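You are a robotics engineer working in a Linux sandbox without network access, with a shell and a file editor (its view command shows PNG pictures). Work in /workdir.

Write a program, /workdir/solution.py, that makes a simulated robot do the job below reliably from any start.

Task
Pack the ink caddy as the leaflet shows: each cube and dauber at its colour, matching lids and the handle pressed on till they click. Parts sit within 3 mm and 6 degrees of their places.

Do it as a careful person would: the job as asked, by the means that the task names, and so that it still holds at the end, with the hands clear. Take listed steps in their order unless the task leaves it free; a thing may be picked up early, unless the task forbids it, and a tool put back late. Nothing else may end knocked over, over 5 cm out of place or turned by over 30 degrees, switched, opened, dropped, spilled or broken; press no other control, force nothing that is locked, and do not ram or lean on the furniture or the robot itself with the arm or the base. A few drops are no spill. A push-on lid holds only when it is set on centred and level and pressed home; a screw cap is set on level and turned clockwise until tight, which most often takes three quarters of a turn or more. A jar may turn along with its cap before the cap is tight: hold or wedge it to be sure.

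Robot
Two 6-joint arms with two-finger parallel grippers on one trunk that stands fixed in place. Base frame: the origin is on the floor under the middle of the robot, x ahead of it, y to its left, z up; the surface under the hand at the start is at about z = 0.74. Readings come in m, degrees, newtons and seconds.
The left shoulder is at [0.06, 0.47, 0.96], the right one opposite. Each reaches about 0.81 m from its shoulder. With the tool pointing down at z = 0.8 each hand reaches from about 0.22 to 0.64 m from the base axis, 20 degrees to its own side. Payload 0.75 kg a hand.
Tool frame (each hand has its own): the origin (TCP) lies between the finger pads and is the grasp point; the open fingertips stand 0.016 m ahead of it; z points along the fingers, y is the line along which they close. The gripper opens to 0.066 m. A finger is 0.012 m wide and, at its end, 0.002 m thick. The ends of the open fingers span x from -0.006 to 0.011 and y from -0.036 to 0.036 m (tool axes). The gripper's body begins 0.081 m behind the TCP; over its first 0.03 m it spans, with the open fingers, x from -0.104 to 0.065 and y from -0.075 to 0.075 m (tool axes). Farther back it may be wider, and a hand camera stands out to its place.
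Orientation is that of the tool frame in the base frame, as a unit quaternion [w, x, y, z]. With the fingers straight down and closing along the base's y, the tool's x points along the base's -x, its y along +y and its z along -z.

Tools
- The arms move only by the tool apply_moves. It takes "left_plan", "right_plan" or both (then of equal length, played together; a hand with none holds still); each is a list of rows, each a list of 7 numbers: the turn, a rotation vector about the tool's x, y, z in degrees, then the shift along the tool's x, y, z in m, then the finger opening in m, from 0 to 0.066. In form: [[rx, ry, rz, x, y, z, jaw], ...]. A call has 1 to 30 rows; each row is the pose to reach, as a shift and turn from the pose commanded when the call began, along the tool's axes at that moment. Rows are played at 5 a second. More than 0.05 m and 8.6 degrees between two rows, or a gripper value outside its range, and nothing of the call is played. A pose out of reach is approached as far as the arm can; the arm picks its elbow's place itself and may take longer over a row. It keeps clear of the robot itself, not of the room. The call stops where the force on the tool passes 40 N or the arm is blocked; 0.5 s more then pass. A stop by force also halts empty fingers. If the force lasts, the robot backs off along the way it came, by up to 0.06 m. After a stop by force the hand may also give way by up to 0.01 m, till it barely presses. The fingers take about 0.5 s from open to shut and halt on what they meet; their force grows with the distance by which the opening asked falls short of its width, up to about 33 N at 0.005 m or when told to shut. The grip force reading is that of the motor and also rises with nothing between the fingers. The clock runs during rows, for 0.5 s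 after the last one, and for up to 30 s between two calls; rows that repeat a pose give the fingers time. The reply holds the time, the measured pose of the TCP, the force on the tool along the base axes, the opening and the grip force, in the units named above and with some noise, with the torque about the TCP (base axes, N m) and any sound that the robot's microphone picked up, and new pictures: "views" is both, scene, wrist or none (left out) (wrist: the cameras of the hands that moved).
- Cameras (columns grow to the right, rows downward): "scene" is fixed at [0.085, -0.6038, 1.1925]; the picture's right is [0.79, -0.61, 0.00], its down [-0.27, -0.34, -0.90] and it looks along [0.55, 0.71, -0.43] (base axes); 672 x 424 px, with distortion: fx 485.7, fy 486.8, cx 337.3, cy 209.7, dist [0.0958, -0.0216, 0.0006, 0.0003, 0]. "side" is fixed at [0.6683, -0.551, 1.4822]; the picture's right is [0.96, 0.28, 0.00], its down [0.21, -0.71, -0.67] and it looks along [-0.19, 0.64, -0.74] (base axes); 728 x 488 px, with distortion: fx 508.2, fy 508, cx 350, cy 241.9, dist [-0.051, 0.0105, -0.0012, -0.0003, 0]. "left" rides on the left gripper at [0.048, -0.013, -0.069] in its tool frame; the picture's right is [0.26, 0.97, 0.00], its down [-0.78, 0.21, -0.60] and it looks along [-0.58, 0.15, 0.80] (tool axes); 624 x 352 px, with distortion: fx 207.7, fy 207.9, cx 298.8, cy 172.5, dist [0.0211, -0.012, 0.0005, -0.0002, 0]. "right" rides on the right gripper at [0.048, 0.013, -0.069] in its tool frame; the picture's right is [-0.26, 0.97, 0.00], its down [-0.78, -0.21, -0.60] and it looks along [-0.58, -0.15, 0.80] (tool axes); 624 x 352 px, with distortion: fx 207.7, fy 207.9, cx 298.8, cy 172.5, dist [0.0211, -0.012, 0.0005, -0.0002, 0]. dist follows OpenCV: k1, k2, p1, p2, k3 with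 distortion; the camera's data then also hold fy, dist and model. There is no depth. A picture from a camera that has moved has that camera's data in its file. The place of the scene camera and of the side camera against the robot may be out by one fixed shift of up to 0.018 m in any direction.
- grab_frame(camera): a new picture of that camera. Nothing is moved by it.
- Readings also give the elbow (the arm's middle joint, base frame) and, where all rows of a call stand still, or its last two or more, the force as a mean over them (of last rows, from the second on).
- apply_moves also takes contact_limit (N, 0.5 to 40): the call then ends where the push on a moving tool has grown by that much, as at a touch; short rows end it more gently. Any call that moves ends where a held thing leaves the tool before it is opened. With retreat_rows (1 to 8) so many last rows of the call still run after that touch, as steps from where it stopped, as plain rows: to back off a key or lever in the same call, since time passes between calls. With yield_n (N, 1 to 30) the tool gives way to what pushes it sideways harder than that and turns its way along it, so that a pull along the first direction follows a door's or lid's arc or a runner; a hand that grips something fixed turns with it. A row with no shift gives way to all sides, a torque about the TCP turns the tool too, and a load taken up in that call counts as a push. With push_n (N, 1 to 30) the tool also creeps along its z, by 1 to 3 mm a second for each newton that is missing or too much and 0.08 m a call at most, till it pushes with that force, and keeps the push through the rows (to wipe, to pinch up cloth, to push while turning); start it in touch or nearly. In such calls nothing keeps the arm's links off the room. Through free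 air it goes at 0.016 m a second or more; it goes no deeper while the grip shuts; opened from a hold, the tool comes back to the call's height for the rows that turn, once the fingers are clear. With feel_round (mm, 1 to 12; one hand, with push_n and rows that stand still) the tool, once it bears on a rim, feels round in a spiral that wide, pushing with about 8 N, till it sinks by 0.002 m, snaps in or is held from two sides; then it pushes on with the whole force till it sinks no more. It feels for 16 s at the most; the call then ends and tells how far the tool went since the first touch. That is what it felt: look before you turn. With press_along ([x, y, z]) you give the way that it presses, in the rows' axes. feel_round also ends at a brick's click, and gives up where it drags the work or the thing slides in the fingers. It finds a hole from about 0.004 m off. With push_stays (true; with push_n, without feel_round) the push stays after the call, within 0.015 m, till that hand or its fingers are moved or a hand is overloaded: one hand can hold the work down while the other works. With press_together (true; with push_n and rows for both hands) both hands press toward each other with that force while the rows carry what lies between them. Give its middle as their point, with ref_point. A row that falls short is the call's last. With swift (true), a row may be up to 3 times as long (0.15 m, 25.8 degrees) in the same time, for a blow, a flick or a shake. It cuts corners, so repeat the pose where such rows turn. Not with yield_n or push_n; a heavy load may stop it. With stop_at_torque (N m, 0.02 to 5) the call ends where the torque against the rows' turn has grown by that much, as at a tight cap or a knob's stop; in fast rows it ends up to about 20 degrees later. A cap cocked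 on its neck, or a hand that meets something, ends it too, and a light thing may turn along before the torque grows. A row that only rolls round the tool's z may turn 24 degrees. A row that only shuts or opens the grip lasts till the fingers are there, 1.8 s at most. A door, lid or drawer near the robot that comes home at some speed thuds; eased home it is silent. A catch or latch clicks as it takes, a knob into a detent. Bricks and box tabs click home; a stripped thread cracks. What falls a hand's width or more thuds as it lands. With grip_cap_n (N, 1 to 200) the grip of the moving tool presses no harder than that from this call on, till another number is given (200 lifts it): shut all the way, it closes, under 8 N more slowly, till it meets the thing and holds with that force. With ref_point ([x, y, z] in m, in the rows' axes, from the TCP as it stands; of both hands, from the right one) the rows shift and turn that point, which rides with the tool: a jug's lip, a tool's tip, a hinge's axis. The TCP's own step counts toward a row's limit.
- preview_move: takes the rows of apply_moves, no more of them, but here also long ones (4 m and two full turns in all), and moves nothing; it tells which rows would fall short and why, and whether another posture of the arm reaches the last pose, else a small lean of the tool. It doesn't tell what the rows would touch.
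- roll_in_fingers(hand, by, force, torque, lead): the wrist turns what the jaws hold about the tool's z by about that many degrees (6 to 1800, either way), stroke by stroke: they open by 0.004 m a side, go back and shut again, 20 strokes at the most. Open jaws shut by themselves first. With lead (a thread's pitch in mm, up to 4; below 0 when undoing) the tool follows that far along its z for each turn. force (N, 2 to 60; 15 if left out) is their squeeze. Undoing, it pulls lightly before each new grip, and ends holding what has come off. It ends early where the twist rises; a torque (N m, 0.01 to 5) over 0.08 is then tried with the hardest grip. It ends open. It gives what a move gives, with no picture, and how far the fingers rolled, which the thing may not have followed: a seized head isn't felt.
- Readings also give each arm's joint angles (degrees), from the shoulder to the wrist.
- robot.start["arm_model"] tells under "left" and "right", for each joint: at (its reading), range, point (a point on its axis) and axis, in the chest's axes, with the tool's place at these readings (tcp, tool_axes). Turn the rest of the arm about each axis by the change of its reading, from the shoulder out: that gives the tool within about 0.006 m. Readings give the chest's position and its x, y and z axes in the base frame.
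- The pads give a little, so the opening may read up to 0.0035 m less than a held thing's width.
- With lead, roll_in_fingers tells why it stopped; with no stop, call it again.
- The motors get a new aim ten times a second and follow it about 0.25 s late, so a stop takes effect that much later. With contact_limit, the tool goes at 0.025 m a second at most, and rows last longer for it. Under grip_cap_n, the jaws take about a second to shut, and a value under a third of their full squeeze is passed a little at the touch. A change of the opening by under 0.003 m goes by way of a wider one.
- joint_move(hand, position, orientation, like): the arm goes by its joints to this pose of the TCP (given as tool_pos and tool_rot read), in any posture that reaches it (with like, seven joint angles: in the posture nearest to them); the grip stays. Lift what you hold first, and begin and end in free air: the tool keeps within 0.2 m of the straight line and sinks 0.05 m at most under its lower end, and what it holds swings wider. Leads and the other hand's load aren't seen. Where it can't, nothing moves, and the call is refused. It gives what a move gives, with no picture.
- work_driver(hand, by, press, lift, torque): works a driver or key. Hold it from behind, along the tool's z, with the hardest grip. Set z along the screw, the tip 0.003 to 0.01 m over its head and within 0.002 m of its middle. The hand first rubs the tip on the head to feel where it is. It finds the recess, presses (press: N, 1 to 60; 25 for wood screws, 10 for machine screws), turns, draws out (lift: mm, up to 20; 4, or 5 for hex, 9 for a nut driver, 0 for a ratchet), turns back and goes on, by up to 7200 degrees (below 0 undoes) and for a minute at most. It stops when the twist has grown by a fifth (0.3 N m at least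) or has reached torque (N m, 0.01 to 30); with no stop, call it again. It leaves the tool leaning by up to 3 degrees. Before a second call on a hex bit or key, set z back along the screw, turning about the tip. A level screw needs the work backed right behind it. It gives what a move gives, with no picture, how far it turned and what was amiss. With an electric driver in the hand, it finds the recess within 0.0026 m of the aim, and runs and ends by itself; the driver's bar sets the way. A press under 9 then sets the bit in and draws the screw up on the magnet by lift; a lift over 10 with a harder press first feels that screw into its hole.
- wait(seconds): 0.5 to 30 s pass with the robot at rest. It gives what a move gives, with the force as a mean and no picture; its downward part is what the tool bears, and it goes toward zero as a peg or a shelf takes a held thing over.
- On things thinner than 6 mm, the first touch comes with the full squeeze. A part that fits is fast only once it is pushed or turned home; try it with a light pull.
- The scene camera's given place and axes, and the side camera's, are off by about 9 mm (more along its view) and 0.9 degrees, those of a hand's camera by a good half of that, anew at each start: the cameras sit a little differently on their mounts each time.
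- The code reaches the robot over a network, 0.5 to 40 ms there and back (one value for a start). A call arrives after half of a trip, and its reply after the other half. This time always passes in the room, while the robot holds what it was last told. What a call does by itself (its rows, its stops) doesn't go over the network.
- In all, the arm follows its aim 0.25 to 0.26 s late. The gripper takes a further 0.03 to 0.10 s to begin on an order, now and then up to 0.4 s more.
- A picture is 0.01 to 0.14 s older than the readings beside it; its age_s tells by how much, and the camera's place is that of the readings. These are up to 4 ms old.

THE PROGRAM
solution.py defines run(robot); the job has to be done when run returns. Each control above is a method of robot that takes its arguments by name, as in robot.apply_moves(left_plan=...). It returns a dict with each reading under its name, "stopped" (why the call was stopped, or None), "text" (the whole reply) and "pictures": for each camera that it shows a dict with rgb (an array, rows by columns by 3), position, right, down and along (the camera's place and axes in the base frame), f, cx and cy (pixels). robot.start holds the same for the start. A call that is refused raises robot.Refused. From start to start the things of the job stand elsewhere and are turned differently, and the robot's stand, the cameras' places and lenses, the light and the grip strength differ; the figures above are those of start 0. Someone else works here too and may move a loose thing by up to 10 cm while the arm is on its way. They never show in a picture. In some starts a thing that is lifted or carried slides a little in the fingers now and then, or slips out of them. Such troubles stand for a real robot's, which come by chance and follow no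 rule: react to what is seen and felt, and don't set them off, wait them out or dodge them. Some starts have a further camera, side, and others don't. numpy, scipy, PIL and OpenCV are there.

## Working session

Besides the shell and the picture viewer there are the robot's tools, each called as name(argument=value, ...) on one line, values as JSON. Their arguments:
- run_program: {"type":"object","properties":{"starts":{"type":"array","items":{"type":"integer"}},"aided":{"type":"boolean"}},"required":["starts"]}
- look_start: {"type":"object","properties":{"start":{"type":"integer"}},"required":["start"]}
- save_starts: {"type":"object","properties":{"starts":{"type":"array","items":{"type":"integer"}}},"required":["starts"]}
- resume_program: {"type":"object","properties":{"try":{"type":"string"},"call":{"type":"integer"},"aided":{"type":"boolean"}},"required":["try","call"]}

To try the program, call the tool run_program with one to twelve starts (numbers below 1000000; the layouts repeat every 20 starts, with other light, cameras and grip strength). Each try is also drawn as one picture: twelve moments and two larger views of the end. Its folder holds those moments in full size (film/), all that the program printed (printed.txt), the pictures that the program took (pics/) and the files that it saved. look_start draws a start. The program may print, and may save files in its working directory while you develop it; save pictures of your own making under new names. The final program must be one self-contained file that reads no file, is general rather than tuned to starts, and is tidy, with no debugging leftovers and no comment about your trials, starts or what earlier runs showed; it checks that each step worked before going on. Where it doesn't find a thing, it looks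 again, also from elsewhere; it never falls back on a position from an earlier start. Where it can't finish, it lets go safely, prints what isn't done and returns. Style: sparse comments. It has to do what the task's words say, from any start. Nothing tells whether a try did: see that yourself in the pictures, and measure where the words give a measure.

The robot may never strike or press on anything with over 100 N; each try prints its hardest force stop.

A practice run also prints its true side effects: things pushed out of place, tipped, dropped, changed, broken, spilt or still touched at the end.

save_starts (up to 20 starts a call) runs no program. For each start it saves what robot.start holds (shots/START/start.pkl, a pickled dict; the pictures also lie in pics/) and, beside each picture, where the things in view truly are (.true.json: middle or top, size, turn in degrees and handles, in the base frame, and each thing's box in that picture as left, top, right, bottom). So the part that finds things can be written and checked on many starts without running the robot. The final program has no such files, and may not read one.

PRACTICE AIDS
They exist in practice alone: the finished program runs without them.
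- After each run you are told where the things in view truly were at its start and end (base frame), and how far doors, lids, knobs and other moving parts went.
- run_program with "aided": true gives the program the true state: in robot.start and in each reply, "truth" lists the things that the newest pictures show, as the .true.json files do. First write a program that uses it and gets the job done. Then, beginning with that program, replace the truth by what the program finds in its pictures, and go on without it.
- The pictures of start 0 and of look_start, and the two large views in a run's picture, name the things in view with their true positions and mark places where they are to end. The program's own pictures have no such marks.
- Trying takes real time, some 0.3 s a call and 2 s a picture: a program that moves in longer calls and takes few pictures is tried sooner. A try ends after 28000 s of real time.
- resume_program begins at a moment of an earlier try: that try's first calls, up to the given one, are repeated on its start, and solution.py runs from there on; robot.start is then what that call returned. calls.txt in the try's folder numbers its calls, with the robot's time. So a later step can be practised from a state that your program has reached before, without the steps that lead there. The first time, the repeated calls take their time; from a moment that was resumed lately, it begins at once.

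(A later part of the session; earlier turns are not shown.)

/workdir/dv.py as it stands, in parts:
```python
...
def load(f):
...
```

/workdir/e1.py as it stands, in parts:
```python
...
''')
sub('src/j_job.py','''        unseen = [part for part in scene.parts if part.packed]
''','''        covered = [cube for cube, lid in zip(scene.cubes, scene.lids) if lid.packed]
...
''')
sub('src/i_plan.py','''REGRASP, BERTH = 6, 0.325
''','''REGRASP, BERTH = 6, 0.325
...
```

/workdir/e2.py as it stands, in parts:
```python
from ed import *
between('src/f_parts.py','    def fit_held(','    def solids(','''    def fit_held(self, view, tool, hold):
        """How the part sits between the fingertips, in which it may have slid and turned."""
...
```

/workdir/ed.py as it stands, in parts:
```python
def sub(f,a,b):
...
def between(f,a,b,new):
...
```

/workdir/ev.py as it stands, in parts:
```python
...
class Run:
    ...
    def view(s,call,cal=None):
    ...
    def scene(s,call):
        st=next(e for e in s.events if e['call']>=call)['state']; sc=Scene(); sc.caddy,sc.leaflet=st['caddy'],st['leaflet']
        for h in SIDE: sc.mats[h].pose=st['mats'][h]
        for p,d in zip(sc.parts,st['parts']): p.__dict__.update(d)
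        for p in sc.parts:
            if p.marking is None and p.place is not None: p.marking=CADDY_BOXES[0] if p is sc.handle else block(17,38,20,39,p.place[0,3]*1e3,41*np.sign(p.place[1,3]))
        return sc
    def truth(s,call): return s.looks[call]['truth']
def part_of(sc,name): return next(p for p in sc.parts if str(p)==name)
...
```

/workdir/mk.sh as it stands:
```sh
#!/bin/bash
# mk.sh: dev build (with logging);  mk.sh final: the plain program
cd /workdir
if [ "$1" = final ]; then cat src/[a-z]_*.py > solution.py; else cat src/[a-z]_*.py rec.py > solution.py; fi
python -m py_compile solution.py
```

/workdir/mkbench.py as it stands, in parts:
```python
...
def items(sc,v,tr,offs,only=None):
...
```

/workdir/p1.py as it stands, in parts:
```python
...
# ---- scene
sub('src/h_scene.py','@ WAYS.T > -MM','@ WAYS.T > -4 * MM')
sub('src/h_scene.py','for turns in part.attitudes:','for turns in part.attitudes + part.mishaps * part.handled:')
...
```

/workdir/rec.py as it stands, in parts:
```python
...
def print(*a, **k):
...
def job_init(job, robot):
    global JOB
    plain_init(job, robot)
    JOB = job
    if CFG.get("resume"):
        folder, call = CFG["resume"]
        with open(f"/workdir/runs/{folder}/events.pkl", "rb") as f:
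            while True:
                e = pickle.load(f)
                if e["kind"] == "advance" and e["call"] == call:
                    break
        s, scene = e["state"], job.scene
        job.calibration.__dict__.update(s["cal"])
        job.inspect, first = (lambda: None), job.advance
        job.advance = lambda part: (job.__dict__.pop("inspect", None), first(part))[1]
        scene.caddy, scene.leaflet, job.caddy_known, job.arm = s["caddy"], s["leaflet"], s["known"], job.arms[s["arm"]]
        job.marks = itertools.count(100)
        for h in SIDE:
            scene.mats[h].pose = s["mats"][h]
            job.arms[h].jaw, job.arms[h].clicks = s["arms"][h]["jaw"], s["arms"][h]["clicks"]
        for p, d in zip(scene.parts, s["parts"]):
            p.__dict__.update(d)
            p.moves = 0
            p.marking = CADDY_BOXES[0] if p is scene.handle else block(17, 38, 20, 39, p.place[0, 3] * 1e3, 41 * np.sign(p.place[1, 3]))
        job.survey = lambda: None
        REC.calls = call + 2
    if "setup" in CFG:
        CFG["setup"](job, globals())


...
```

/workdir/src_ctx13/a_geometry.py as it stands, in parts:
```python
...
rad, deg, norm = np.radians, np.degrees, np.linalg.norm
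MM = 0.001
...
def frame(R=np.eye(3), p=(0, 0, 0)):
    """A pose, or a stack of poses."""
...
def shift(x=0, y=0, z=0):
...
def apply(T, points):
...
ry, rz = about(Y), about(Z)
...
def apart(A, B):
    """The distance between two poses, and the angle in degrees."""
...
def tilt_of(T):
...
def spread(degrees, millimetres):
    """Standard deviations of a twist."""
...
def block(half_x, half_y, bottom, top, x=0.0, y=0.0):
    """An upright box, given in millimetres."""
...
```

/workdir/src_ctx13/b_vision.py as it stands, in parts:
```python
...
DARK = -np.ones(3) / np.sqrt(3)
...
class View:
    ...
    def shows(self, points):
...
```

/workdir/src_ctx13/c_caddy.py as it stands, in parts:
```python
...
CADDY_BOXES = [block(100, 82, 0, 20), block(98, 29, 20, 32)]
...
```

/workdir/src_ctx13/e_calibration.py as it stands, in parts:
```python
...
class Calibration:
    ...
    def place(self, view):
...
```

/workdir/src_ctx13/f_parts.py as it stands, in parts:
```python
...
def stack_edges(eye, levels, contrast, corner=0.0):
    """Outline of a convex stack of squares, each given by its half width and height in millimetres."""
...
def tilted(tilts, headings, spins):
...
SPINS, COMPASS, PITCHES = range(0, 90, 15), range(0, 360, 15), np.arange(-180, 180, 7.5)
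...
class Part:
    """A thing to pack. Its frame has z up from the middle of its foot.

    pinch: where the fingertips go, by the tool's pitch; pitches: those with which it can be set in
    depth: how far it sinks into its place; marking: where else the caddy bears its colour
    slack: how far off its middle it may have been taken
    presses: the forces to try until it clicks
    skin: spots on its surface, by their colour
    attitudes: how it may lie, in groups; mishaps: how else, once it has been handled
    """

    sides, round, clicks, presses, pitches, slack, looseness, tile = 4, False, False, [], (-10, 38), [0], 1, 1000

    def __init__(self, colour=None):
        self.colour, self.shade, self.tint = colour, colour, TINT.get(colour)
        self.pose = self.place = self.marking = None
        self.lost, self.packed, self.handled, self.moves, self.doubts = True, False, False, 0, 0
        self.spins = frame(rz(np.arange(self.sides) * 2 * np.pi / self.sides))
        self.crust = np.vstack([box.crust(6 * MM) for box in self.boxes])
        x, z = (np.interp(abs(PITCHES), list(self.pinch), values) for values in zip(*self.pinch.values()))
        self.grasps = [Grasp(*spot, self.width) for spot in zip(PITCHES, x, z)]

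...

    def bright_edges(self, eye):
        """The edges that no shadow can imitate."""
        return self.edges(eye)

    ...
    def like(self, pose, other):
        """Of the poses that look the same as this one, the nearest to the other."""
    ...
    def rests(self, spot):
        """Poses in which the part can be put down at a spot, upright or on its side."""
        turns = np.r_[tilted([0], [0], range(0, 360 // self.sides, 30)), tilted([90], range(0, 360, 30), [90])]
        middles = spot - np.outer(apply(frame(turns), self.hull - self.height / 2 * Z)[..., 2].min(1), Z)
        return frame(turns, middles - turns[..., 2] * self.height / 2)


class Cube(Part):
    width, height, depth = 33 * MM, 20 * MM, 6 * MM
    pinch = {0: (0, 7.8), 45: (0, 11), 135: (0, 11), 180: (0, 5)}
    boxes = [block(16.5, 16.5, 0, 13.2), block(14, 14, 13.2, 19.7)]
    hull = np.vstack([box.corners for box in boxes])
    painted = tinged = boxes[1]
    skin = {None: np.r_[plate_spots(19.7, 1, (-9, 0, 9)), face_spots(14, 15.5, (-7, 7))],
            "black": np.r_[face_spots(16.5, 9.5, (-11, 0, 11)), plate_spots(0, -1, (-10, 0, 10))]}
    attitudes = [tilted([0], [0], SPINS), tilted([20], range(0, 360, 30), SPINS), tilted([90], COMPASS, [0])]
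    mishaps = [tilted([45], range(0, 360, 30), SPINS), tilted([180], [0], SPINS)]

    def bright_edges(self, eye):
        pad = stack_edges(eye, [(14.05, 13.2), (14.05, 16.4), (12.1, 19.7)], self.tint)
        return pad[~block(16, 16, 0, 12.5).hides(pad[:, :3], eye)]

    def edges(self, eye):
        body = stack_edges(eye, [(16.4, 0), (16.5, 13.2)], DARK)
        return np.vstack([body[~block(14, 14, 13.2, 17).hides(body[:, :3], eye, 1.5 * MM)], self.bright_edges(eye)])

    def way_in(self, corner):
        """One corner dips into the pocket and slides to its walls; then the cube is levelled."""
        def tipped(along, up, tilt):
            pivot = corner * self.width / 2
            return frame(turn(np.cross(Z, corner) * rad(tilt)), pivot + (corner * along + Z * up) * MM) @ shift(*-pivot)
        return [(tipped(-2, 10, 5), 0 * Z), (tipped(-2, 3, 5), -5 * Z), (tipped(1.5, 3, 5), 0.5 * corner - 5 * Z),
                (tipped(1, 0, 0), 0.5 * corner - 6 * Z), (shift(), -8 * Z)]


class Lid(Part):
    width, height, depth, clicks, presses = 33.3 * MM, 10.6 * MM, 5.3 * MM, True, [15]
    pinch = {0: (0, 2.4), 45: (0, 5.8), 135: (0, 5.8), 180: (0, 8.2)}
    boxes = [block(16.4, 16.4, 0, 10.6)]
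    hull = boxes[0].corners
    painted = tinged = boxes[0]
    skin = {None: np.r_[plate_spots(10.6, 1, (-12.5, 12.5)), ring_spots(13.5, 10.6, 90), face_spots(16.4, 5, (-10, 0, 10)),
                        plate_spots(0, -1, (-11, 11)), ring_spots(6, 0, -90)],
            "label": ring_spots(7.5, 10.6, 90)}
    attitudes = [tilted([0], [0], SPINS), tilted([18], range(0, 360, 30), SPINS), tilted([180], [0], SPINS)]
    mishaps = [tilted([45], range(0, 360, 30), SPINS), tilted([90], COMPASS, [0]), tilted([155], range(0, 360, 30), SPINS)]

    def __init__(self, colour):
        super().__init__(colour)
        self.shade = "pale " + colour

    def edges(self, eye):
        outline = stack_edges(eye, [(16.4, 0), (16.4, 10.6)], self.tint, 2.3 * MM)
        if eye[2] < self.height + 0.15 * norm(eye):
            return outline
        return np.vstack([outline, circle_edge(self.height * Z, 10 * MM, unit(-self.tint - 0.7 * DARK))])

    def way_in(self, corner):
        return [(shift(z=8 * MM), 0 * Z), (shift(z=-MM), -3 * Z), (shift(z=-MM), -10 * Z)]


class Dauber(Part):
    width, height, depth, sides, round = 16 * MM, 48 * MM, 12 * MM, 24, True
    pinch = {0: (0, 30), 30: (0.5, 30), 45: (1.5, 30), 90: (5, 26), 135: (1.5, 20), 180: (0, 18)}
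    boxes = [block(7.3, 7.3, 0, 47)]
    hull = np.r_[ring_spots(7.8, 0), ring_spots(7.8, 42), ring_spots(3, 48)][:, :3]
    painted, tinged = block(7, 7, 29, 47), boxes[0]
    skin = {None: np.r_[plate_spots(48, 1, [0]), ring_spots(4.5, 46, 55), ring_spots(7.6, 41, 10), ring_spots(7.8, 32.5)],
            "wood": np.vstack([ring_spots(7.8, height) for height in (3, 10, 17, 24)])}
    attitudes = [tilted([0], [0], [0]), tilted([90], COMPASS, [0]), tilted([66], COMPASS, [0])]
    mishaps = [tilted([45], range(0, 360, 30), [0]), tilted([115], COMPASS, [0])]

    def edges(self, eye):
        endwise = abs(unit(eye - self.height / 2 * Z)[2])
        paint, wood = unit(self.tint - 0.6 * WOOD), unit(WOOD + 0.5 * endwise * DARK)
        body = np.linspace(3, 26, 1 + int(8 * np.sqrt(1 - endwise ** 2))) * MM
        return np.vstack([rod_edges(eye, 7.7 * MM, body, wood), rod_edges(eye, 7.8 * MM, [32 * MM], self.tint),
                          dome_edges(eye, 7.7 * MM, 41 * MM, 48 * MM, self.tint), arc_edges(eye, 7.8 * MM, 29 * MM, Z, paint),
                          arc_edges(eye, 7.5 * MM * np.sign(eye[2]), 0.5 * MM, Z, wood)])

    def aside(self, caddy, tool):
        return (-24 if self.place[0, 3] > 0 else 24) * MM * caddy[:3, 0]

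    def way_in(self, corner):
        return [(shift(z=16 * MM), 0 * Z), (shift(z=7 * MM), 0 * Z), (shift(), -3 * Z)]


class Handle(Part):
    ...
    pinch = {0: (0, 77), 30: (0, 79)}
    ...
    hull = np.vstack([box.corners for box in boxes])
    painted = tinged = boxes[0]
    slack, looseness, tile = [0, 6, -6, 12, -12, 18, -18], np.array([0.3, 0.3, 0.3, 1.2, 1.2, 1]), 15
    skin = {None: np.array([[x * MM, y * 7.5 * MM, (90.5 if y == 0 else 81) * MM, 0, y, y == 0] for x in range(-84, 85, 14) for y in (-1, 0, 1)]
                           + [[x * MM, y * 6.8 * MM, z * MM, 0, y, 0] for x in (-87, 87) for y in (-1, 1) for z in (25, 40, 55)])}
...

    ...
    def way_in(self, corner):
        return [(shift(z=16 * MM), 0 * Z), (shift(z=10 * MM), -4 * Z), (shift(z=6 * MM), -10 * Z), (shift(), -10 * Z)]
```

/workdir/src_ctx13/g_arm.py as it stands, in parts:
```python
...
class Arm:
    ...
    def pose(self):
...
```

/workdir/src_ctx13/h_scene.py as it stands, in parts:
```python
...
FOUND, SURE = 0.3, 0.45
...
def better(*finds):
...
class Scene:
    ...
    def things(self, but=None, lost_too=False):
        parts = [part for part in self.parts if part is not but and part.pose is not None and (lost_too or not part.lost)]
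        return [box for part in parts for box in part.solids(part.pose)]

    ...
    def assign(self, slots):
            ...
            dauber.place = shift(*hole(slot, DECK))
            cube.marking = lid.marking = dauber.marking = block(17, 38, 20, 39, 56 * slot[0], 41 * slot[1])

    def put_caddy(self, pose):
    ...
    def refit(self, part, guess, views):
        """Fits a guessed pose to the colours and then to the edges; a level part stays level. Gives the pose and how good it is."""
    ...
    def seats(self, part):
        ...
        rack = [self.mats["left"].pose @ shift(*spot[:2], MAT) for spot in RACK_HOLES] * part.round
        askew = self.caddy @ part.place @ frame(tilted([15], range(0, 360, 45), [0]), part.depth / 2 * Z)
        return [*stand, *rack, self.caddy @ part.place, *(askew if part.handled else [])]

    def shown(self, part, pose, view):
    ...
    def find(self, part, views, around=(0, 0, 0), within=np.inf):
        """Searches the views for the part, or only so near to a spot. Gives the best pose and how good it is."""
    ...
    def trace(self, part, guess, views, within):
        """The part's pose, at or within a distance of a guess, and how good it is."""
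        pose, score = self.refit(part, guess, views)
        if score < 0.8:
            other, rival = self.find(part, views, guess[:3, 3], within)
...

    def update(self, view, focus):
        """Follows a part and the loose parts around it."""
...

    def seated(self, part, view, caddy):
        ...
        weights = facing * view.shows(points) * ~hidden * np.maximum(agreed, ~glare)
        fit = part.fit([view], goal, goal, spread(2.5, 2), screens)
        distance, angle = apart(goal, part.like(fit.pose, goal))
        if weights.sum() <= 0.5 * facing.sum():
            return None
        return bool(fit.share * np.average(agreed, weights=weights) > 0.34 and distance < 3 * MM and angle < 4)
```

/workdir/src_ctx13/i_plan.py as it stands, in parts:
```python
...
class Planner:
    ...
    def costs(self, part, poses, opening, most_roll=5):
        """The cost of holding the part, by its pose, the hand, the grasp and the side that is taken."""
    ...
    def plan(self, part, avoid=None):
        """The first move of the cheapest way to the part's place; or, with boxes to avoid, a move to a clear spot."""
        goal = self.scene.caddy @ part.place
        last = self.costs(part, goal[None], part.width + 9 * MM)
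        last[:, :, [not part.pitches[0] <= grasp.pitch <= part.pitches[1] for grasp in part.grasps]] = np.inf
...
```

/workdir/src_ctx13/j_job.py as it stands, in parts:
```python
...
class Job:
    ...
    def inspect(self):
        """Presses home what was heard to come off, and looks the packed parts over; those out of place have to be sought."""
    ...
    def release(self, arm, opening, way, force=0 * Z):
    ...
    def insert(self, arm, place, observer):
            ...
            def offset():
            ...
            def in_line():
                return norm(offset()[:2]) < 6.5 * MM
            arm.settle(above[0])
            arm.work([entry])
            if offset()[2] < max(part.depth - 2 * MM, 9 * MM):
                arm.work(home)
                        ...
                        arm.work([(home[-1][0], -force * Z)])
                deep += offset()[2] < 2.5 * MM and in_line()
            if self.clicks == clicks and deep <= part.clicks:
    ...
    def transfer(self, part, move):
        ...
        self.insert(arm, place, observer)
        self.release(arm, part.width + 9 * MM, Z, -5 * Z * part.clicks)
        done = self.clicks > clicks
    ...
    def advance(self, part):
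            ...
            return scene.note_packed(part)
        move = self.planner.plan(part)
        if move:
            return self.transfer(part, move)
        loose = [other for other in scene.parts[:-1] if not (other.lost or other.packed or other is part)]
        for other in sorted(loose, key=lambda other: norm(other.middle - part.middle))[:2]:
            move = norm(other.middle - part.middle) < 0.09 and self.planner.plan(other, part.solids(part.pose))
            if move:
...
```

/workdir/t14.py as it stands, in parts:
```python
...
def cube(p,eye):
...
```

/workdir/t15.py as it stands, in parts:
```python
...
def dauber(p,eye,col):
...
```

View /workdir/v/a.png

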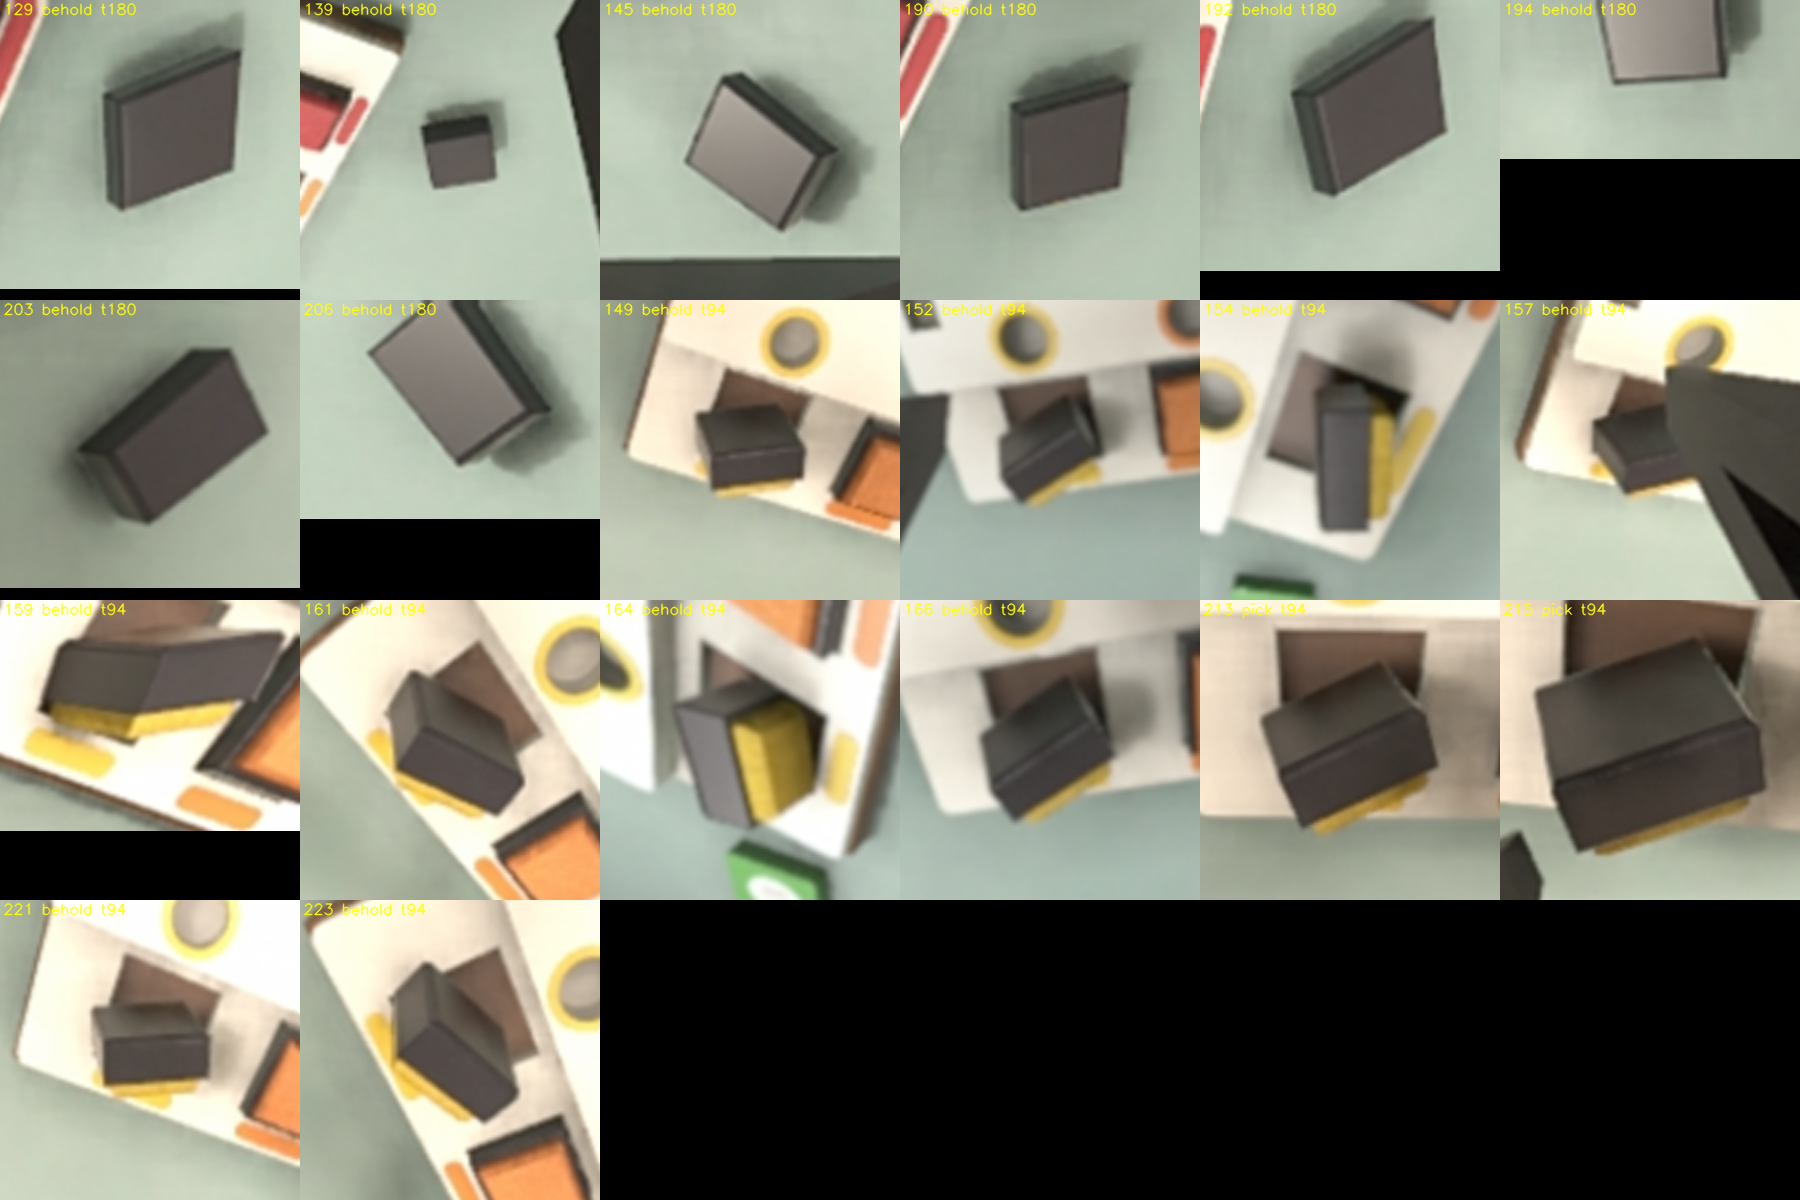

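```bash
cd /workdir && cat ed.py; grep -h "  move" runs/0{27,28,33}_*/log.txt | grep -c "tilt 180"; grep -h "  move" runs/0{27,28,33,35}_*/log.txt | grep -v PACK | cut -c20-170 | awk '{print $2,$3}' | cut -d' ' -f2 | sort | uniq -c; grep -h "  move" runs/0{27,28,33,35}_*/log.txt | grep "lid" | grep -v PACK | cut -c1-170
python - <<'E'
from ed import *
P,H,J,I='src/f_parts.py','src/h_scene.py','src/j_job.py','src/i_plan.py'
sub(P,'''    depth: how far it sinks into its place; marking: where else the caddy bears its colour
''','''    depth: how far it sinks into its place; marking: where else the caddy bears its colour
    entered: how high it may stand before it is pushed home; leeway: how much the fingers open to leave it there
    askew: poses in which it may get stuck in its place, looking much as it should
''')
sub(P,'''    sides, round, clicks, presses, pitches, slack, looseness, tile = 4, False, False, [], (-10, 38), [0], 1, 1000
''','''    sides, round, clicks, presses, pitches, slack, looseness, tile = 4, False, False, [], (-10, 38), [0], 1, 1000
    entered, leeway, askew = 9 * MM, 9 * MM, []
''')
sub(P,'''    mishaps = [tilted([45], range(0, 360, 30), SPINS), tilted([180], [0], SPINS)]
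''','''    mishaps = [tilted([45], range(0, 360, 30), SPINS), tilted([180], [0], SPINS)]
    askew = [frame(R) @ frame(ry(-np.arctan(6 / (33.6 - slid))), (slid - 16.5) * MM * X) @ frame(R.T, 16.5 * MM * X)
             for R in rz(rad(range(0, 360, 90))) for slid in (2, 5.5, 9)]
''')
sub(P,'''    width, height, depth, sides, round = 16 * MM, 48 * MM, 12 * MM, 24, True
''','''    width, height, depth, sides, round, entered = 16 * MM, 48 * MM, 12 * MM, 24, True, 10 * MM
''')
sub(P,'''    mishaps = [tilted([45], range(0, 360, 30), [0]), tilted([115], COMPASS, [0])]
''','''    mishaps = [tilted([45], range(0, 360, 30), [0]), tilted([115], COMPASS, [0])]
    askew = frame(tilted([10], range(0, 360, 45), [0]), 6 * MM * Z) @ shift(z=-6 * MM)
''')
sub(P,'''    slack, looseness, tile = [0, 6, -6, 12, -12, 18, -18], np.array([0.3, 0.3, 0.3, 1.2, 1.2, 1]), 15
''','''    slack, looseness, tile, leeway = [0, 6, -6, 12, -12, 18, -18], np.array([0.3, 0.3, 0.3, 1.2, 1.2, 1]), 15, 24 * MM
''')
sub(P,'''[(shift(z=16 * MM), 0 * Z), (shift(z=10 * MM), -4 * Z), (shift(z=6 * MM), -10 * Z), (shift(), -10 * Z)]''',
      '''[(shift(z=16 * MM), 0 * Z), (shift(z=7 * MM), 0 * Z), (shift(z=4 * MM), -8 * Z), (shift(), -10 * Z)]''')
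sub(H,'''        askew = self.caddy @ part.place @ frame(tilted([15], range(0, 360, 45), [0]), part.depth / 2 * Z)
        return [*stand, *rack, self.caddy @ part.place, *(askew if part.handled else [])]
''','''        stuck = [*part.askew, *frame(tilted([15], range(0, 360, 45), [0]), part.depth / 2 * Z)] * part.handled
        return [*stand, *rack, *(self.caddy @ part.place @ pose for pose in (np.eye(4), *stuck))]
''')
sub(H,'''        fit = part.fit([view], goal, goal, spread(2.5, 2), screens)
        distance, angle = apart(goal, part.like(fit.pose, goal))
        if weights.sum() <= 0.5 * facing.sum():
            return None
        return bool(fit.share * np.average(agreed, weights=weights) > 0.34 and distance < 3 * MM and angle < 4)
''','''        if weights.sum() <= 0.5 * facing.sum():
            return None
        fit = part.fit([view], goal, goal, spread(2.5, 2), screens)
        distance, angle = apart(goal, part.like(fit.pose, goal))
        home, *askew = (part.fit([view], goal @ pose, goal @ pose, spread(0.7, 0.6), screens).share for pose in (np.eye(4), *part.askew))
        square = distance < 3 * MM and angle < 4 and max(askew, default=0) < home + 0.12
        return bool(square and fit.share * np.average(agreed, weights=weights) > 0.34)

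''')
sub(I,"last = self.costs(part, goal[None], part.width + 9 * MM)","last = self.costs(part, goal[None], part.width + part.leeway)")
sub(J,"return norm(offset()[:2]) < 6.5 * MM","return norm(offset()[:2]) < (3.2 if part.clicks else 6.5) * MM")
sub(J,"if offset()[2] < max(part.depth - 2 * MM, 9 * MM):","if offset()[2] < part.entered and in_line():")
sub(J,"deep += offset()[2] < 2.5 * MM and in_line()","deep += offset()[2] < min(2.5 * MM, part.depth / 3) and in_line()")
sub(J,"self.release(arm, part.width + 9 * MM, Z,","self.release(arm, part.width + part.leeway, Z,")
sub(J,'''        move = self.planner.plan(part)
        if move:
            return self.transfer(part, move)
        loose''','''        move = self.planner.plan(part)
        if move:
            if move.packs and part is scene.handle and part.handled:
                self.inspect()
            return self.transfer(part, move)
        loose''')
E
./mk.sh
```

```text
def sub(f,a,b):
    f='/workdir/'+f; s=open(f).read(); assert s.count(a)==1,(f,a,s.count(a)); open(f,'w').write(s.replace(a,b))
def between(f,a,b,new):
    f='/workdir/'+f; s=open(f).read(); assert s.count(a)==1,(f,a,s.count(a)); i=s.index(a); j=s.index(b,i+len(a)) if b else len(s); open(f,'w').write(s[:i]+new+s[j:])
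20
      2 >
     16 cube
     96 dauber
      2 left
     46 lid
      3 right
  58  150.3    62   move green lid right pitch 7.5 open 46 from [351.1 -70.2 746.4] tilt 0 lean 8 to [ 360. -180.  740.] tilt 0 lean 7
  58  150.0    60   move green lid right pitch 7.5 open 46 from [386.  -91.2 745.4] tilt 0 lean 8 to [ 360. -140.  740.] tilt 0 lean 7
  58  157.6    69   move green lid right pitch 7.5 open 46 from [410.1 -86.1 745. ] tilt 0 lean 7 to [ 340. -160.  740.] tilt 0 lean 7
    move(arm, tool if plain > SURE or move is not Arm.slide else moved(tool, 0.012 * Z + self.random.uniform(-8, 8, 3) * MM))
    move(arm, tool if plain > SURE or move is not Arm.slide else moved(tool, 0.012 * Z + self.random.uniform(-8, 8, 3) * MM))
  75  184.1    63   move green lid right pitch 7.5 open 46 from [ 398.6 -108.3  748.2] tilt 0 lean 7 to [ 380. -180.  740.] tilt 0 lean 7
 229  487.2    94   move red lid right pitch -127.5 open 46 from [ 559.6 -312.1  755.9] tilt 180 lean 53 to [ 360.  -325.3  756.4] tilt 90 lean -38
 239  515.8   100   move red lid right pitch -127.5 open 46 from [ 559.9 -311.9  755.4] tilt 180 lean 52 to [ 360.  -325.3  756.4] tilt 90 lean -38
 249  541.7   105   move orange lid right pitch 142.5 open 46 from [ 283.8 -252.3  746.4] tilt 180 lean -37 to [ 337.4 -295.4  756.4] tilt 90 lean 53
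 261  571.0   111   move orange lid right pitch 142.5 open 46 from [ 284.2 -252.2  746.1] tilt 180 lean -37 to [ 337.4 -295.4  756.4] tilt 90 lean 53
 271  594.8   116   move yellow lid right pitch -135.0 open 46 from [ 573.5 -138.9  755.6] tilt 180 lean 45 to [ 360.  -325.3  756.4] tilt 90 lean -45
 281  614.2   122   move yellow lid right pitch -135.0 open 46 from [ 573.2 -138.7  755.5] tilt 180 lean 45 to [ 360.  -325.3  756.4] tilt 90 lean -45
 330  701.9   131   move purple lid right pitch -135.0 open 46 from [ 564.9 -239.9  755.5] tilt 180 lean 45 to [ 360.  -325.3  756.4] tilt 90 lean -45
 350  740.5   140   move red lid right pitch -127.5 open 46 from [ 559.9 -311.9  755.7] tilt 180 lean 52 to [ 360.  -325.3  756.4] tilt 90 lean -38
 360  767.3   146   move red lid right pitch -127.5 open 46 from [ 560.  -311.8  755.6] tilt 180 lean 52 to [ 360.  -325.3  756.4] tilt 90 lean -38
 373  796.5   151   move orange lid right pitch 142.5 open 46 from [ 284.1 -252.   746.5] tilt 180 lean -37 to [ 337.4 -295.4  756.4] tilt 90 lean 53
 381  813.2   155   move orange lid right pitch 142.5 open 46 from [ 283.9 -252.3  746.5] tilt 180 lean -38 to [ 337.4 -295.4  756.4] tilt 90 lean 53
 391  833.0   160   move yellow lid right pitch -135.0 open 46 from [ 573.2 -138.7  755.7] tilt 180 lean 45 to [ 360.  -325.3  756.4] tilt 90 lean -45
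 401  852.7   166   move yellow lid right pitch -135.0 open 46 from [ 573.1 -138.8  755.5] tilt 180 lean 45 to [ 360.  -325.3  756.4] tilt 90 lean -45
 425  899.9   175   move purple lid right pitch -135.0 open 46 from [ 564.8 -239.8  756. ] tilt 180 lean 45 to [ 360.  -325.3  756.4] tilt 90 lean -45
 435  919.3   180   move red lid right pitch -127.5 open 46 from [ 559.9 -312.   755.8] tilt 180 lean 52 to [ 360.  -325.3  756.4] tilt 90 lean -38
 445  946.3   185   move red lid right pitch -127.5 open 46 from [ 560.  -312.1  755.8] tilt 180 lean 52 to [ 360.  -325.3  756.4] tilt 90 lean -38
 455  971.2   189   move orange lid right pitch 142.5 open 46 from [ 284.2 -252.2  746.2] tilt 180 lean -37 to [ 337.4 -295.4  756.4] tilt 90 lean 53
 463  987.2   192   move orange lid right pitch 142.5 open 46 from [ 284.1 -252.4  746.2] tilt 180 lean -38 to [ 337.4 -295.4  756.4] tilt 90 lean 53
 473 1006.0   195   move yellow lid right pitch -135.0 open 46 from [ 573.3 -138.7  755.8] tilt 180 lean 45 to [ 360.  -325.3  756.4] tilt 90 lean -45
 483 1023.6   199   move yellow lid right pitch -135.0 open 46 from [ 573.1 -138.5  755.5] tilt 180 lean 45 to [ 360.  -325.3  756.4] tilt 90 lean -45
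 283  556.0    95   move purple lid right pitch 22.5 open 46 from [ 542.3 -212.6  755.8] tilt 0 lean 23 to [500.   0. 740.] tilt 0 lean 23
 208  415.0    83   move red lid right pitch 22.5 open 46 from [ 582.5 -354.3  755.8] tilt 0 lean 22 to [500.   0. 740.] tilt 0 lean 23
 187  392.0    82   move red lid right pitch 22.5 open 46 from [ 542.1 -335.4  755.9] tilt 0 lean 23 to [500.   0. 740.] tilt 0 lean 23
  58  150.7    61   move green lid right pitch 7.5 open 46 from [334.7 -88.3 746.6] tilt 0 lean 8 to [ 360. -160.  740.] tilt 0 lean 7
  58  154.6    66   move green lid right pitch 7.5 open 46 from [411.8 -85.1 745.7] tilt 0 lean 8 to [ 340. -160.  740.] tilt 0 lean 7
  58  159.6    71   move green lid right pitch 7.5 open 46 from [351.5 -69.1 747.9] tilt 0 lean 8 to [ 360. -180.  740.] tilt 0 lean 7
 196  399.8    84   move red lid right pitch 22.5 open 46 from [ 524.  -365.4  752.2] tilt 14 lean 10 to [500.   0. 740.] tilt 0 lean 23
 184  389.2    80   move red lid right pitch 22.5 open 46 from [ 542.4 -335.4  755.4] tilt 0 lean 23 to [500.   0. 740.] tilt 0 lean 23
  58  156.4    68   move green lid right pitch 7.5 open 46 from [411.  -85.9 744.8] tilt 0 lean 7 to [ 340. -160.  740.] tilt 0 lean 7
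  58  166.4    78   move green lid right pitch 7.5 open 46 from [ 398.5 -108.6  746.2] tilt 0 lean 8 to [ 380. -180.  740.] tilt 0 lean 7
  58  171.5    83   move green lid right pitch 7.5 open 46 from [351.9 -69.6 746.7] tilt 0 lean 7 to [ 360. -180.  740.] tilt 0 lean 7
  70  198.6    87   move green lid right pitch 7.5 open 46 from [386.2 -90.1 745.5] tilt 0 lean 8 to [ 360. -140.  740.] tilt 0 lean 7
 227  495.4   115   move red lid right pitch 22.5 open 46 from [ 555.  -356.5  753.9] tilt 19 lean 12 to [500.   0. 740.] tilt 0 lean 23
 267  482.2    33   move orange lid right pitch -82.5 open 46 from [473.1 -71.5 756.8] tilt 90 lean 7 to [ 337.4 -295.4  756.4] tilt 90 lean 7
 285  521.7    36   move orange lid right pitch -37.5 open 46 from [ 340.  -300.   756.4] tilt 90 lean 52 to [ 340. -300.  740.] tilt 0 lean -38
 213  374.9    29   move red lid right pitch 22.5 open 46 from [ 541.9 -335.9  755.1] tilt 0 lean 23 to [500.   0. 740.] tilt 0 lean 23
  58  112.2    20   move yellow lid right pitch 37.5 open 46 from [508.8 -69.3 753. ] tilt 18 lean 20 to [ 280. -160.  740.] tilt 0 lean 38
  74  141.1    22   move green lid right pitch 7.5 open 46 from [417.9 -81.6 746.7] tilt 5 lean 12 to [ 340. -300.  740.] tilt 0 lean 7
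 284  518.5    34   move red lid right pitch 22.5 open 46 from [ 562.8 -266.9  756.1] tilt 0 lean 23 to [500.   0. 740.] tilt 0 lean 23
  58  110.4    19   move green lid right pitch 7.5 open 46 from [335.4 -89.1 745.7] tilt 0 lean 8 to [ 360. -160.  740.] tilt 0 lean 7
  58  113.1    22   move green lid right pitch 7.5 open 46 from [411.2 -86.  744.3] tilt 0 lean 7 to [ 340. -160.  740.] tilt 0 lean 7
  58  111.7    22   move green lid right pitch 7.5 open 46 from [351.8 -69.9 745.6] tilt 0 lean 7 to [ 360. -180.  740.] tilt 0 lean 7
```

```bash
cd /workdir && python - <<'E'
from ed import *
P,H,J,I='src/f_parts.py','src/h_scene.py','src/j_job.py','src/i_plan.py'
sub(J,'''        if move:
            if move.packs and part is scene.handle and part.handled:
                self.inspect()
            return self.transfer(part, move)
''','''        if move and move.packs and part is scene.handle and part.handled:
            self.inspect()
            move = self.planner.plan(part)
        if move:
            return self.transfer(part, move)
''')
# rests: also upside down
sub(P,'''        """Poses in which the part can be put down at a spot, upright or on its side."""
        turns = np.r_[tilted([0], [0], range(0, 360 // self.sides, 30)), tilted([90], range(0, 360, 30), [90])]
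''','''        """Poses in which the part can be put down at a spot: upright, on its side, or still upside down."""
        level = [0, 180] if self.sides == 4 and self.pose is not None and tilt_of(self.pose) > 135 else [0]
        turns = np.r_[tilted(level, [0], range(0, 360 // self.sides, 30)), tilted([90], range(0, 360, 30), [90])]
''')
# the cube's black guise
sub(P,'''        self.spins = frame(''','''        self.guises = [self]
        self.spins = frame(''')
sub(P,'''    def bright_edges(self, eye):
        pad = ''','''    def __init__(self, colour):
        super().__init__(colour)
        self.guises.append(BlackCube())

    def bright_edges(self, eye):
        pad = ''')
sub(P,'''class Lid(Part):''','''class BlackCube(Part):
    """How a cube looks whose pad is turned away."""

    width, height, depth, pinch, boxes, hull = Cube.width, Cube.height, Cube.depth, Cube.pinch, Cube.boxes, Cube.hull
    painted, tinged, skin = boxes[0], block(16.5, 16.5, 0, 19.7), {None: Cube.skin["black"]}
    attitudes, mishaps = [tilted([180], [0], SPINS), tilted([90], COMPASS, [0])], []

    def __init__(self):
        super().__init__()
        self.shade = "black"

    def edges(self, eye):
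        return stack_edges(eye, [(16.4, 0), (16.5, 13.2)], DARK)


class Lid(Part):''')
sub(H,"if part is not but and part.pose is not None","if but not in part.guises and part.pose is not None")
sub(H,'''            cube.marking = lid.marking = dauber.marking = block(17, 38, 20, 39, 56 * slot[0], 41 * slot[1])
''','''            for part in (*cube.guises, lid, dauber):
                part.marking = block(17, 38, 20, 39, 56 * slot[0], 41 * slot[1])
''')
sub(H,"return [*stand, *rack, *(self.caddy @ part.place @ pose for pose in (np.eye(4), *stuck))]","return [*stand, *rack, *(self.caddy @ part.place @ pose for pose in (np.eye(4), *stuck) if part in self.parts)]")
between(H,'''        pose, score = self.refit(part, guess, views)
        if score < 0.8:''','''    def update(''','''        best = None, -1
        for guise in part.guises if part.handled else [part]:
            if best[1] < SURE:
                best = better(best, self.refit(guise, guess, views))
                other, rival = self.find(guise, views, guess[:3, 3], within) if best[1] < 0.8 else best
                if rival > 1.1 * best[1]:
                    best = part.like(other, guess), rival
        return best

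''')
sub('ev.py',"""        for p in sc.parts:
            if p.marking is None""","""        for p in sc.parts:
            if p.place is not None and p is not sc.handle:
                for g in p.guises: g.marking=block(17,38,20,39,p.place[0,3]*1e3,41*np.sign(p.place[1,3]))
            if p.marking is None""")
sub('rec.py','''            p.marking = CADDY_BOXES[0] if p is scene.handle else''','''            p.guises[-1].marking = p.marking = CADDY_BOXES[0] if p is scene.handle else''')
E
cat > s3.py <<'E'
from ev import *
a=sys.argv[1:]
for folder,name,lo,hi in zip(a[::4],a[1::4],a[2::4],a[3::4]):
    r=Run(folder)
    for c,e in r.looks.items():
        t=e['truth'].get(name)
        if int(lo)<=c<=int(hi):
            v=r.view(c); sc=r.scene(c); p=part_of(sc,name)
            if p.pose is None: continue
            inview=t and v.shows(np.array(t['centre']))[0] and norm(v.pose[:3,3]-t['centre'])<.4
            t0=time.time(); pose,score=sc.trace(p,p.pose,[v],np.inf if e['by']=='behold' else .025)
            if inview or score>.15: print(c,e['by'],'in' if inview else '--',f'{score:.2f}',t and (apply(pose,p.height/2*Z)-t['centre'])*1e3,f"tilt {tilt_of(pose):.0f}/{t and t['tilt']} {time.time()-t0:.1f}s")
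E
export OMP_NUM_THREADS=1; python s3.py 035_start82 "orange cube" 127 250 > v/o1.txt & python s3.py 035_start75 "yellow cube" 145 260 > v/o2.txt; wait; cat v/o1.txt v/o2.txt
```

```text
129 behold in 0.64 [ 4.84  3.63 -1.2 ] tilt 180/180 0.2s
131 behold -- 0.16 [-118.12  -15.52   38.26] tilt 90/180 0.2s
136 behold in 0.50 [ 3.52  2.63 -0.03] tilt 180/180 0.3s
139 behold in 0.65 [4.02 3.88 0.14] tilt 180/180 0.6s
142 behold -- 0.16 [13.85 -4.68  6.39] tilt 90/180 0.2s
145 behold in 0.19 [ 3.46 20.04  6.31] tilt 90/180 0.2s
156 behold -- 0.21 [  64.22 -386.25   15.83] tilt 90/180 0.2s
167 behold -- 0.17 [229.39 410.11   0.03] tilt 180/180 0.6s
169 behold -- 0.19 [231.8  428.72  -0.48] tilt 180/180 0.6s
177 behold -- 0.29 [-44.36 396.84   6.  ] tilt 90/180 0.2s
190 behold in 0.61 [ 4.41  3.56 -1.02] tilt 180/180 0.3s
192 behold in 0.62 [ 5.32  3.4  -1.84] tilt 180/180 0.3s
194 behold -- 0.16 [ 9.54 18.64  6.36] tilt 90/180 0.3s
197 behold in 0.60 [ 3.68  1.94 -0.1 ] tilt 180/180 0.3s
200 behold in 0.64 [ 3.7   3.58 -0.22] tilt 180/180 0.5s
203 behold in 0.55 [ 3.64  2.82 -0.67] tilt 180/180 0.2s
206 behold in 0.30 [-16.36 186.49  15.52] tilt 90/180 0.2s
209 behold -- 0.17 [ 401.26 -369.21    6.85] tilt 90/180 0.2s
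212 behold -- 0.24 [148.22 172.02  15.5 ] tilt 90/180 0.2s
228 behold -- 0.21 [220.67 411.89   6.79] tilt 90/180 0.5s
230 behold -- 0.19 [233.82 443.08  -0.46] tilt 180/180 0.2s
232 behold -- 0.26 [283.65 378.89   6.07] tilt 90/180 0.2s
244 behold -- 0.22 [424.65 268.29  -0.84] tilt 180/180 0.5s
149 behold in 0.35 [1.61 0.98 3.13] tilt 90/94 0.6s
152 behold in 0.38 [1.76 2.9  3.11] tilt 90/94 0.5s
154 behold in 0.39 [3.32 2.81 3.1 ] tilt 90/94 0.5s
157 behold in 0.37 [-3.17 -6.67 -4.4 ] tilt 180/94 0.5s
159 behold in 0.38 [ 4.08 -3.04  2.07] tilt 90/94 0.5s
161 behold in 0.38 [-2.36 -4.23  3.01] tilt 90/94 0.5s
164 behold in 0.33 [5.86 3.03 1.88] tilt 90/94 0.5s
166 behold in 0.31 [-6.89  2.01  2.51] tilt 90/94 0.6s
174 behold -- 0.21 [ 4.14  9.54 -4.22] tilt 180/94 0.5s
179 behold -- 0.21 [ 366.9  -413.01  -13.01] tilt 44/94 0.4s
181 behold -- 0.22 [ 389.16 -389.23  -17.36] tilt 90/94 0.6s
183 behold -- 0.25 [ 459.45 -307.13  -24.3 ] tilt 0/94 0.5s
185 behold -- 0.27 [ 451.17 -322.03  -14.62] tilt 43/94 0.6s
187 behold -- 0.28 [ 462.8  -327.07  -23.81] tilt 0/94 0.5s
189 behold -- 0.27 [ 452.17 -315.33  -14.6 ] tilt 41/94 0.6s
192 behold -- 0.16 [302.38 464.5  -24.38] tilt 180/94 0.2s
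196 behold -- 0.40 [ 76.71 415.32  -8.65] tilt 90/94 0.2s
199 behold -- 0.21 [  81.93 -321.36   -3.05] tilt 35/94 0.3s
201 behold -- 0.19 [ 352.22 -313.45  -15.02] tilt 43/94 0.5s
204 behold -- 0.27 [468.03 513.33 -24.79] tilt 180/94 0.2s
210 behold -- 0.16 [455.16 509.97 -23.59] tilt 180/94 0.2s
213 pick in 0.37 [ 3.49  1.23 -0.01] tilt 90/94 0.2s
215 pick in 0.24 [ 3.59  1.8  -0.05] tilt 90/94 0.2s
221 behold in 0.41 [ 3.75  1.97 -0.11] tilt 90/94 0.5s
223 behold in 0.50 [ 4.81  0.43 -0.16] tilt 90/94 0.5s
226 behold in 0.40 [4.08 0.95 0.09] tilt 90/94 0.5s
228 behold in 0.49 [ 3.55  0.32 -0.02] tilt 90/94 0.4s
231 behold in 0.37 [4.46 0.41 0.06] tilt 90/94 0.5s
233 behold in 0.41 [ 3.87 -1.03 -0.39] tilt 90/94 0.5s
235 behold in 0.45 [ 3.69  0.64 -0.09] tilt 90/94 0.5s
238 behold in 0.30 [ 4.75  0.96 -0.34] tilt 90/94 0.6s
240 behold in 0.40 [3.43 1.35 0.03] tilt 90/94 0.5s
242 behold in 0.50 [3.05 0.33 0.35] tilt 90/94 0.3s
244 behold in 0.45 [ 3.45  0.73 -0.19] tilt 90/94 0.6s
247 pick in 0.39 [3.09 1.76 0.78] tilt 90/94 0.2s
249 pick in 0.30 [3.1  1.7  0.09] tilt 90/94 0.4s
255 behold in 0.42 [4.36 0.67 0.45] tilt 90/94 0.5s
257 behold in 0.42 [3.14 0.83 0.42] tilt 90/94 0.5s
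259 behold in 0.40 [3.66 1.14 0.47] tilt 90/94 0.5s
```

```bash
cd /workdir && python - <<'E'
import pickle,numpy as np,collections
R=pickle.load(open('v/s1a.pkl','rb'))+pickle.load(open('v/s1b.pkl','rb'))
G=collections.defaultdict(list)
for r in R:
    if r['kind']=='cube' and r['tilt']<3: G[r['folder'],r['part']].append(r)
for k,rs in G.items():
    if any(r['goal']-r['ask']<-.1 or not r['verdict'] for r in rs): print(k,[(r['call'],r['by'][0],int(r['verdict']),round(r['goal'],2),round(r['goal']-r['ask'],2),int(r['k'])) for r in rs])
E
```

```text
('035_start81', 'red cube') [(99, 't', 1, np.float64(0.75), np.float64(0.19), 9), (216, 'b', 1, np.float64(0.48), np.float64(-0.09), 3), (218, 'b', 1, np.float64(0.5), np.float64(-0.12), 3)]
('035_start81', 'purple cube') [(214, 't', 1, np.float64(0.9), np.float64(0.2), 6), (218, 'b', 1, np.float64(0.57), np.float64(-0.2), 0)]
('035_start83', 'red cube') [(100, 't', 1, np.float64(0.83), np.float64(0.25), 7), (175, 'b', 1, np.float64(0.59), np.float64(-0.11), 10), (202, 'b', 1, np.float64(0.71), np.float64(-0.04), 3)]
('035_start83', 'orange cube') [(120, 't', 1, np.float64(0.82), np.float64(0.17), 6), (175, 'b', 1, np.float64(0.59), np.float64(-0.11), 10), (202, 'b', 1, np.float64(0.85), np.float64(0.11), 3)]
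('035_start74', 'green cube') [(183, 't', 1, np.float64(0.85), np.float64(0.22), 3), (227, 'b', 1, np.float64(0.71), np.float64(-0.14), 3)]
('035_start74', 'blue cube') [(202, 't', 1, np.float64(0.84), np.float64(0.2), 9), (225, 'b', 1, np.float64(0.65), np.float64(-0.05), 6), (227, 'b', 1, np.float64(0.55), np.float64(-0.13), 3), (265, 'b', 1, np.float64(0.44), np.float64(-0.07), 6)]
('035_start74', 'purple cube') [(223, 't', 1, np.float64(0.88), np.float64(0.18), 0), (225, 'b', 1, np.float64(0.64), np.float64(-0.15), 6), (227, 'b', 1, np.float64(0.53), np.float64(-0.15), 6)]
('035_start76', 'purple cube') [(211, 't', 1, np.float64(0.83), np.float64(0.22), 0), (213, 'b', 1, np.float64(0.6), np.float64(-0.12), 7)]
('035_start85', 'orange cube') [(119, 't', 1, np.float64(0.77), np.float64(0.11), 4), (193, 'b', 1, np.float64(0.62), np.float64(-0.01), 4), (195, 'b', 1, np.float64(0.77), np.float64(0.2), 1), (199, 'b', 1, np.float64(0.8), np.float64(0.17), 9), (201, 'b', 1, np.float64(0.74), np.float64(0.22), 6), (203, 'b', 1, np.float64(0.41), np.float64(-0.14), 4)]
('035_start85', 'yellow cube') [(136, 't', 1, np.float64(0.76), np.float64(0.09), 3), (193, 'b', 1, np.float64(0.62), np.float64(-0.02), 0), (197, 'b', 1, np.float64(0.59), np.float64(-0.12), 3), (199, 'b', 1, np.float64(0.84), np.float64(0.11), 9), (201, 'b', 1, np.float64(0.85), np.float64(0.07), 9), (203, 'b', 1, np.float64(0.61), np.float64(-0.03), 10)]
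('035_start85', 'green cube') [(155, 't', 1, np.float64(0.81), np.float64(0.22), 0), (195, 'b', 1, np.float64(0.78), np.float64(0.17), 0), (197, 'b', 1, np.float64(0.77), np.float64(0.11), 0), (201, 'b', 1, np.float64(0.84), np.float64(0.12), 1), (203, 'b', 1, np.float64(0.85), np.float64(0.16), 0), (329, 'b', 0, np.float64(0.0), np.float64(-0.24), 4), (331, 'b', 0, np.float64(0.33), np.float64(-0.03), 7), (384, 'b', 0, np.float64(0.2), np.float64(-0.15), 7), (386, 'b', 0, np.float64(0.13), np.float64(-0.13), 4), (513, 'b', 0, np.float64(0.33), np.float64(-0.07), 7), (515, 'b', 0, np.float64(0.2), np.float64(-0.07), 5), (570, 'b', 0, np.float64(0.11), np.float64(-0.15), 4), (572, 'b', 0, np.float64(0.33), np.float64(-0.03), 0), (629, 'b', 0, np.float64(0.13), np.float64(-0.1), 4), (631, 'b', 0, np.float64(0.2), np.float64(-0.17), 7), (683, 'b', 0, np.float64(0.2), np.float64(-0.07), 5), (685, 'b', 0, np.float64(0.36), np.float64(-0.04), 7)]
('035_start77', 'blue cube') [(230, 't', 1, np.float64(0.92), np.float64(0.26), 3), (279, 'b', 1, np.float64(0.57), np.float64(-0.04), 0), (281, 'b', 1, np.float64(0.55), np.float64(-0.14), 0), (284, 'b', 1, np.float64(0.77), np.float64(0.13), 3)]
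('035_start77', 'purple cube') [(251, 't', 1, np.float64(0.84), np.float64(0.22), 6), (279, 'b', 1, np.float64(0.56), np.float64(-0.17), 0), (281, 'b', 1, np.float64(0.46), np.float64(-0.06), 4), (284, 'b', 1, np.float64(0.81), np.float64(0.09), 0), (416, 'b', 0, np.float64(0.16), np.float64(-0.2), 7), (418, 'b', 0, np.float64(0.1), np.float64(-0.16), 10)]
('035_start78', 'red cube') [(132, 't', 1, np.float64(0.71), np.float64(0.08), 3), (231, 'b', 1, np.float64(0.59), np.float64(-0.07), 6), (233, 'b', 1, np.float64(0.66), np.float64(-0.07), 9), (236, 'b', 1, np.float64(0.49), np.float64(-0.11), 4)]
('035_start78', 'yellow cube') [(169, 't', 1, np.float64(0.73), np.float64(0.04), 3), (231, 'b', 1, np.float64(0.66), np.float64(0.04), 6), (233, 'b', 1, np.float64(0.71), np.float64(-0.12), 6), (236, 'b', 1, np.float64(0.6), np.float64(-0.01), 10)]
('035_start78', 'purple cube') [(229, 't', 1, np.float64(0.75), np.float64(0.11), 9), (231, 'b', 1, np.float64(0.59), np.float64(-0.13), 6), (233, 'b', 1, np.float64(0.55), np.float64(-0.22), 7)]
('035_start84', 'yellow cube') [(174, 't', 1, np.float64(0.8), np.float64(0.17), 3), (234, 'b', 1, np.float64(0.73), np.float64(-0.11), 3)]
```

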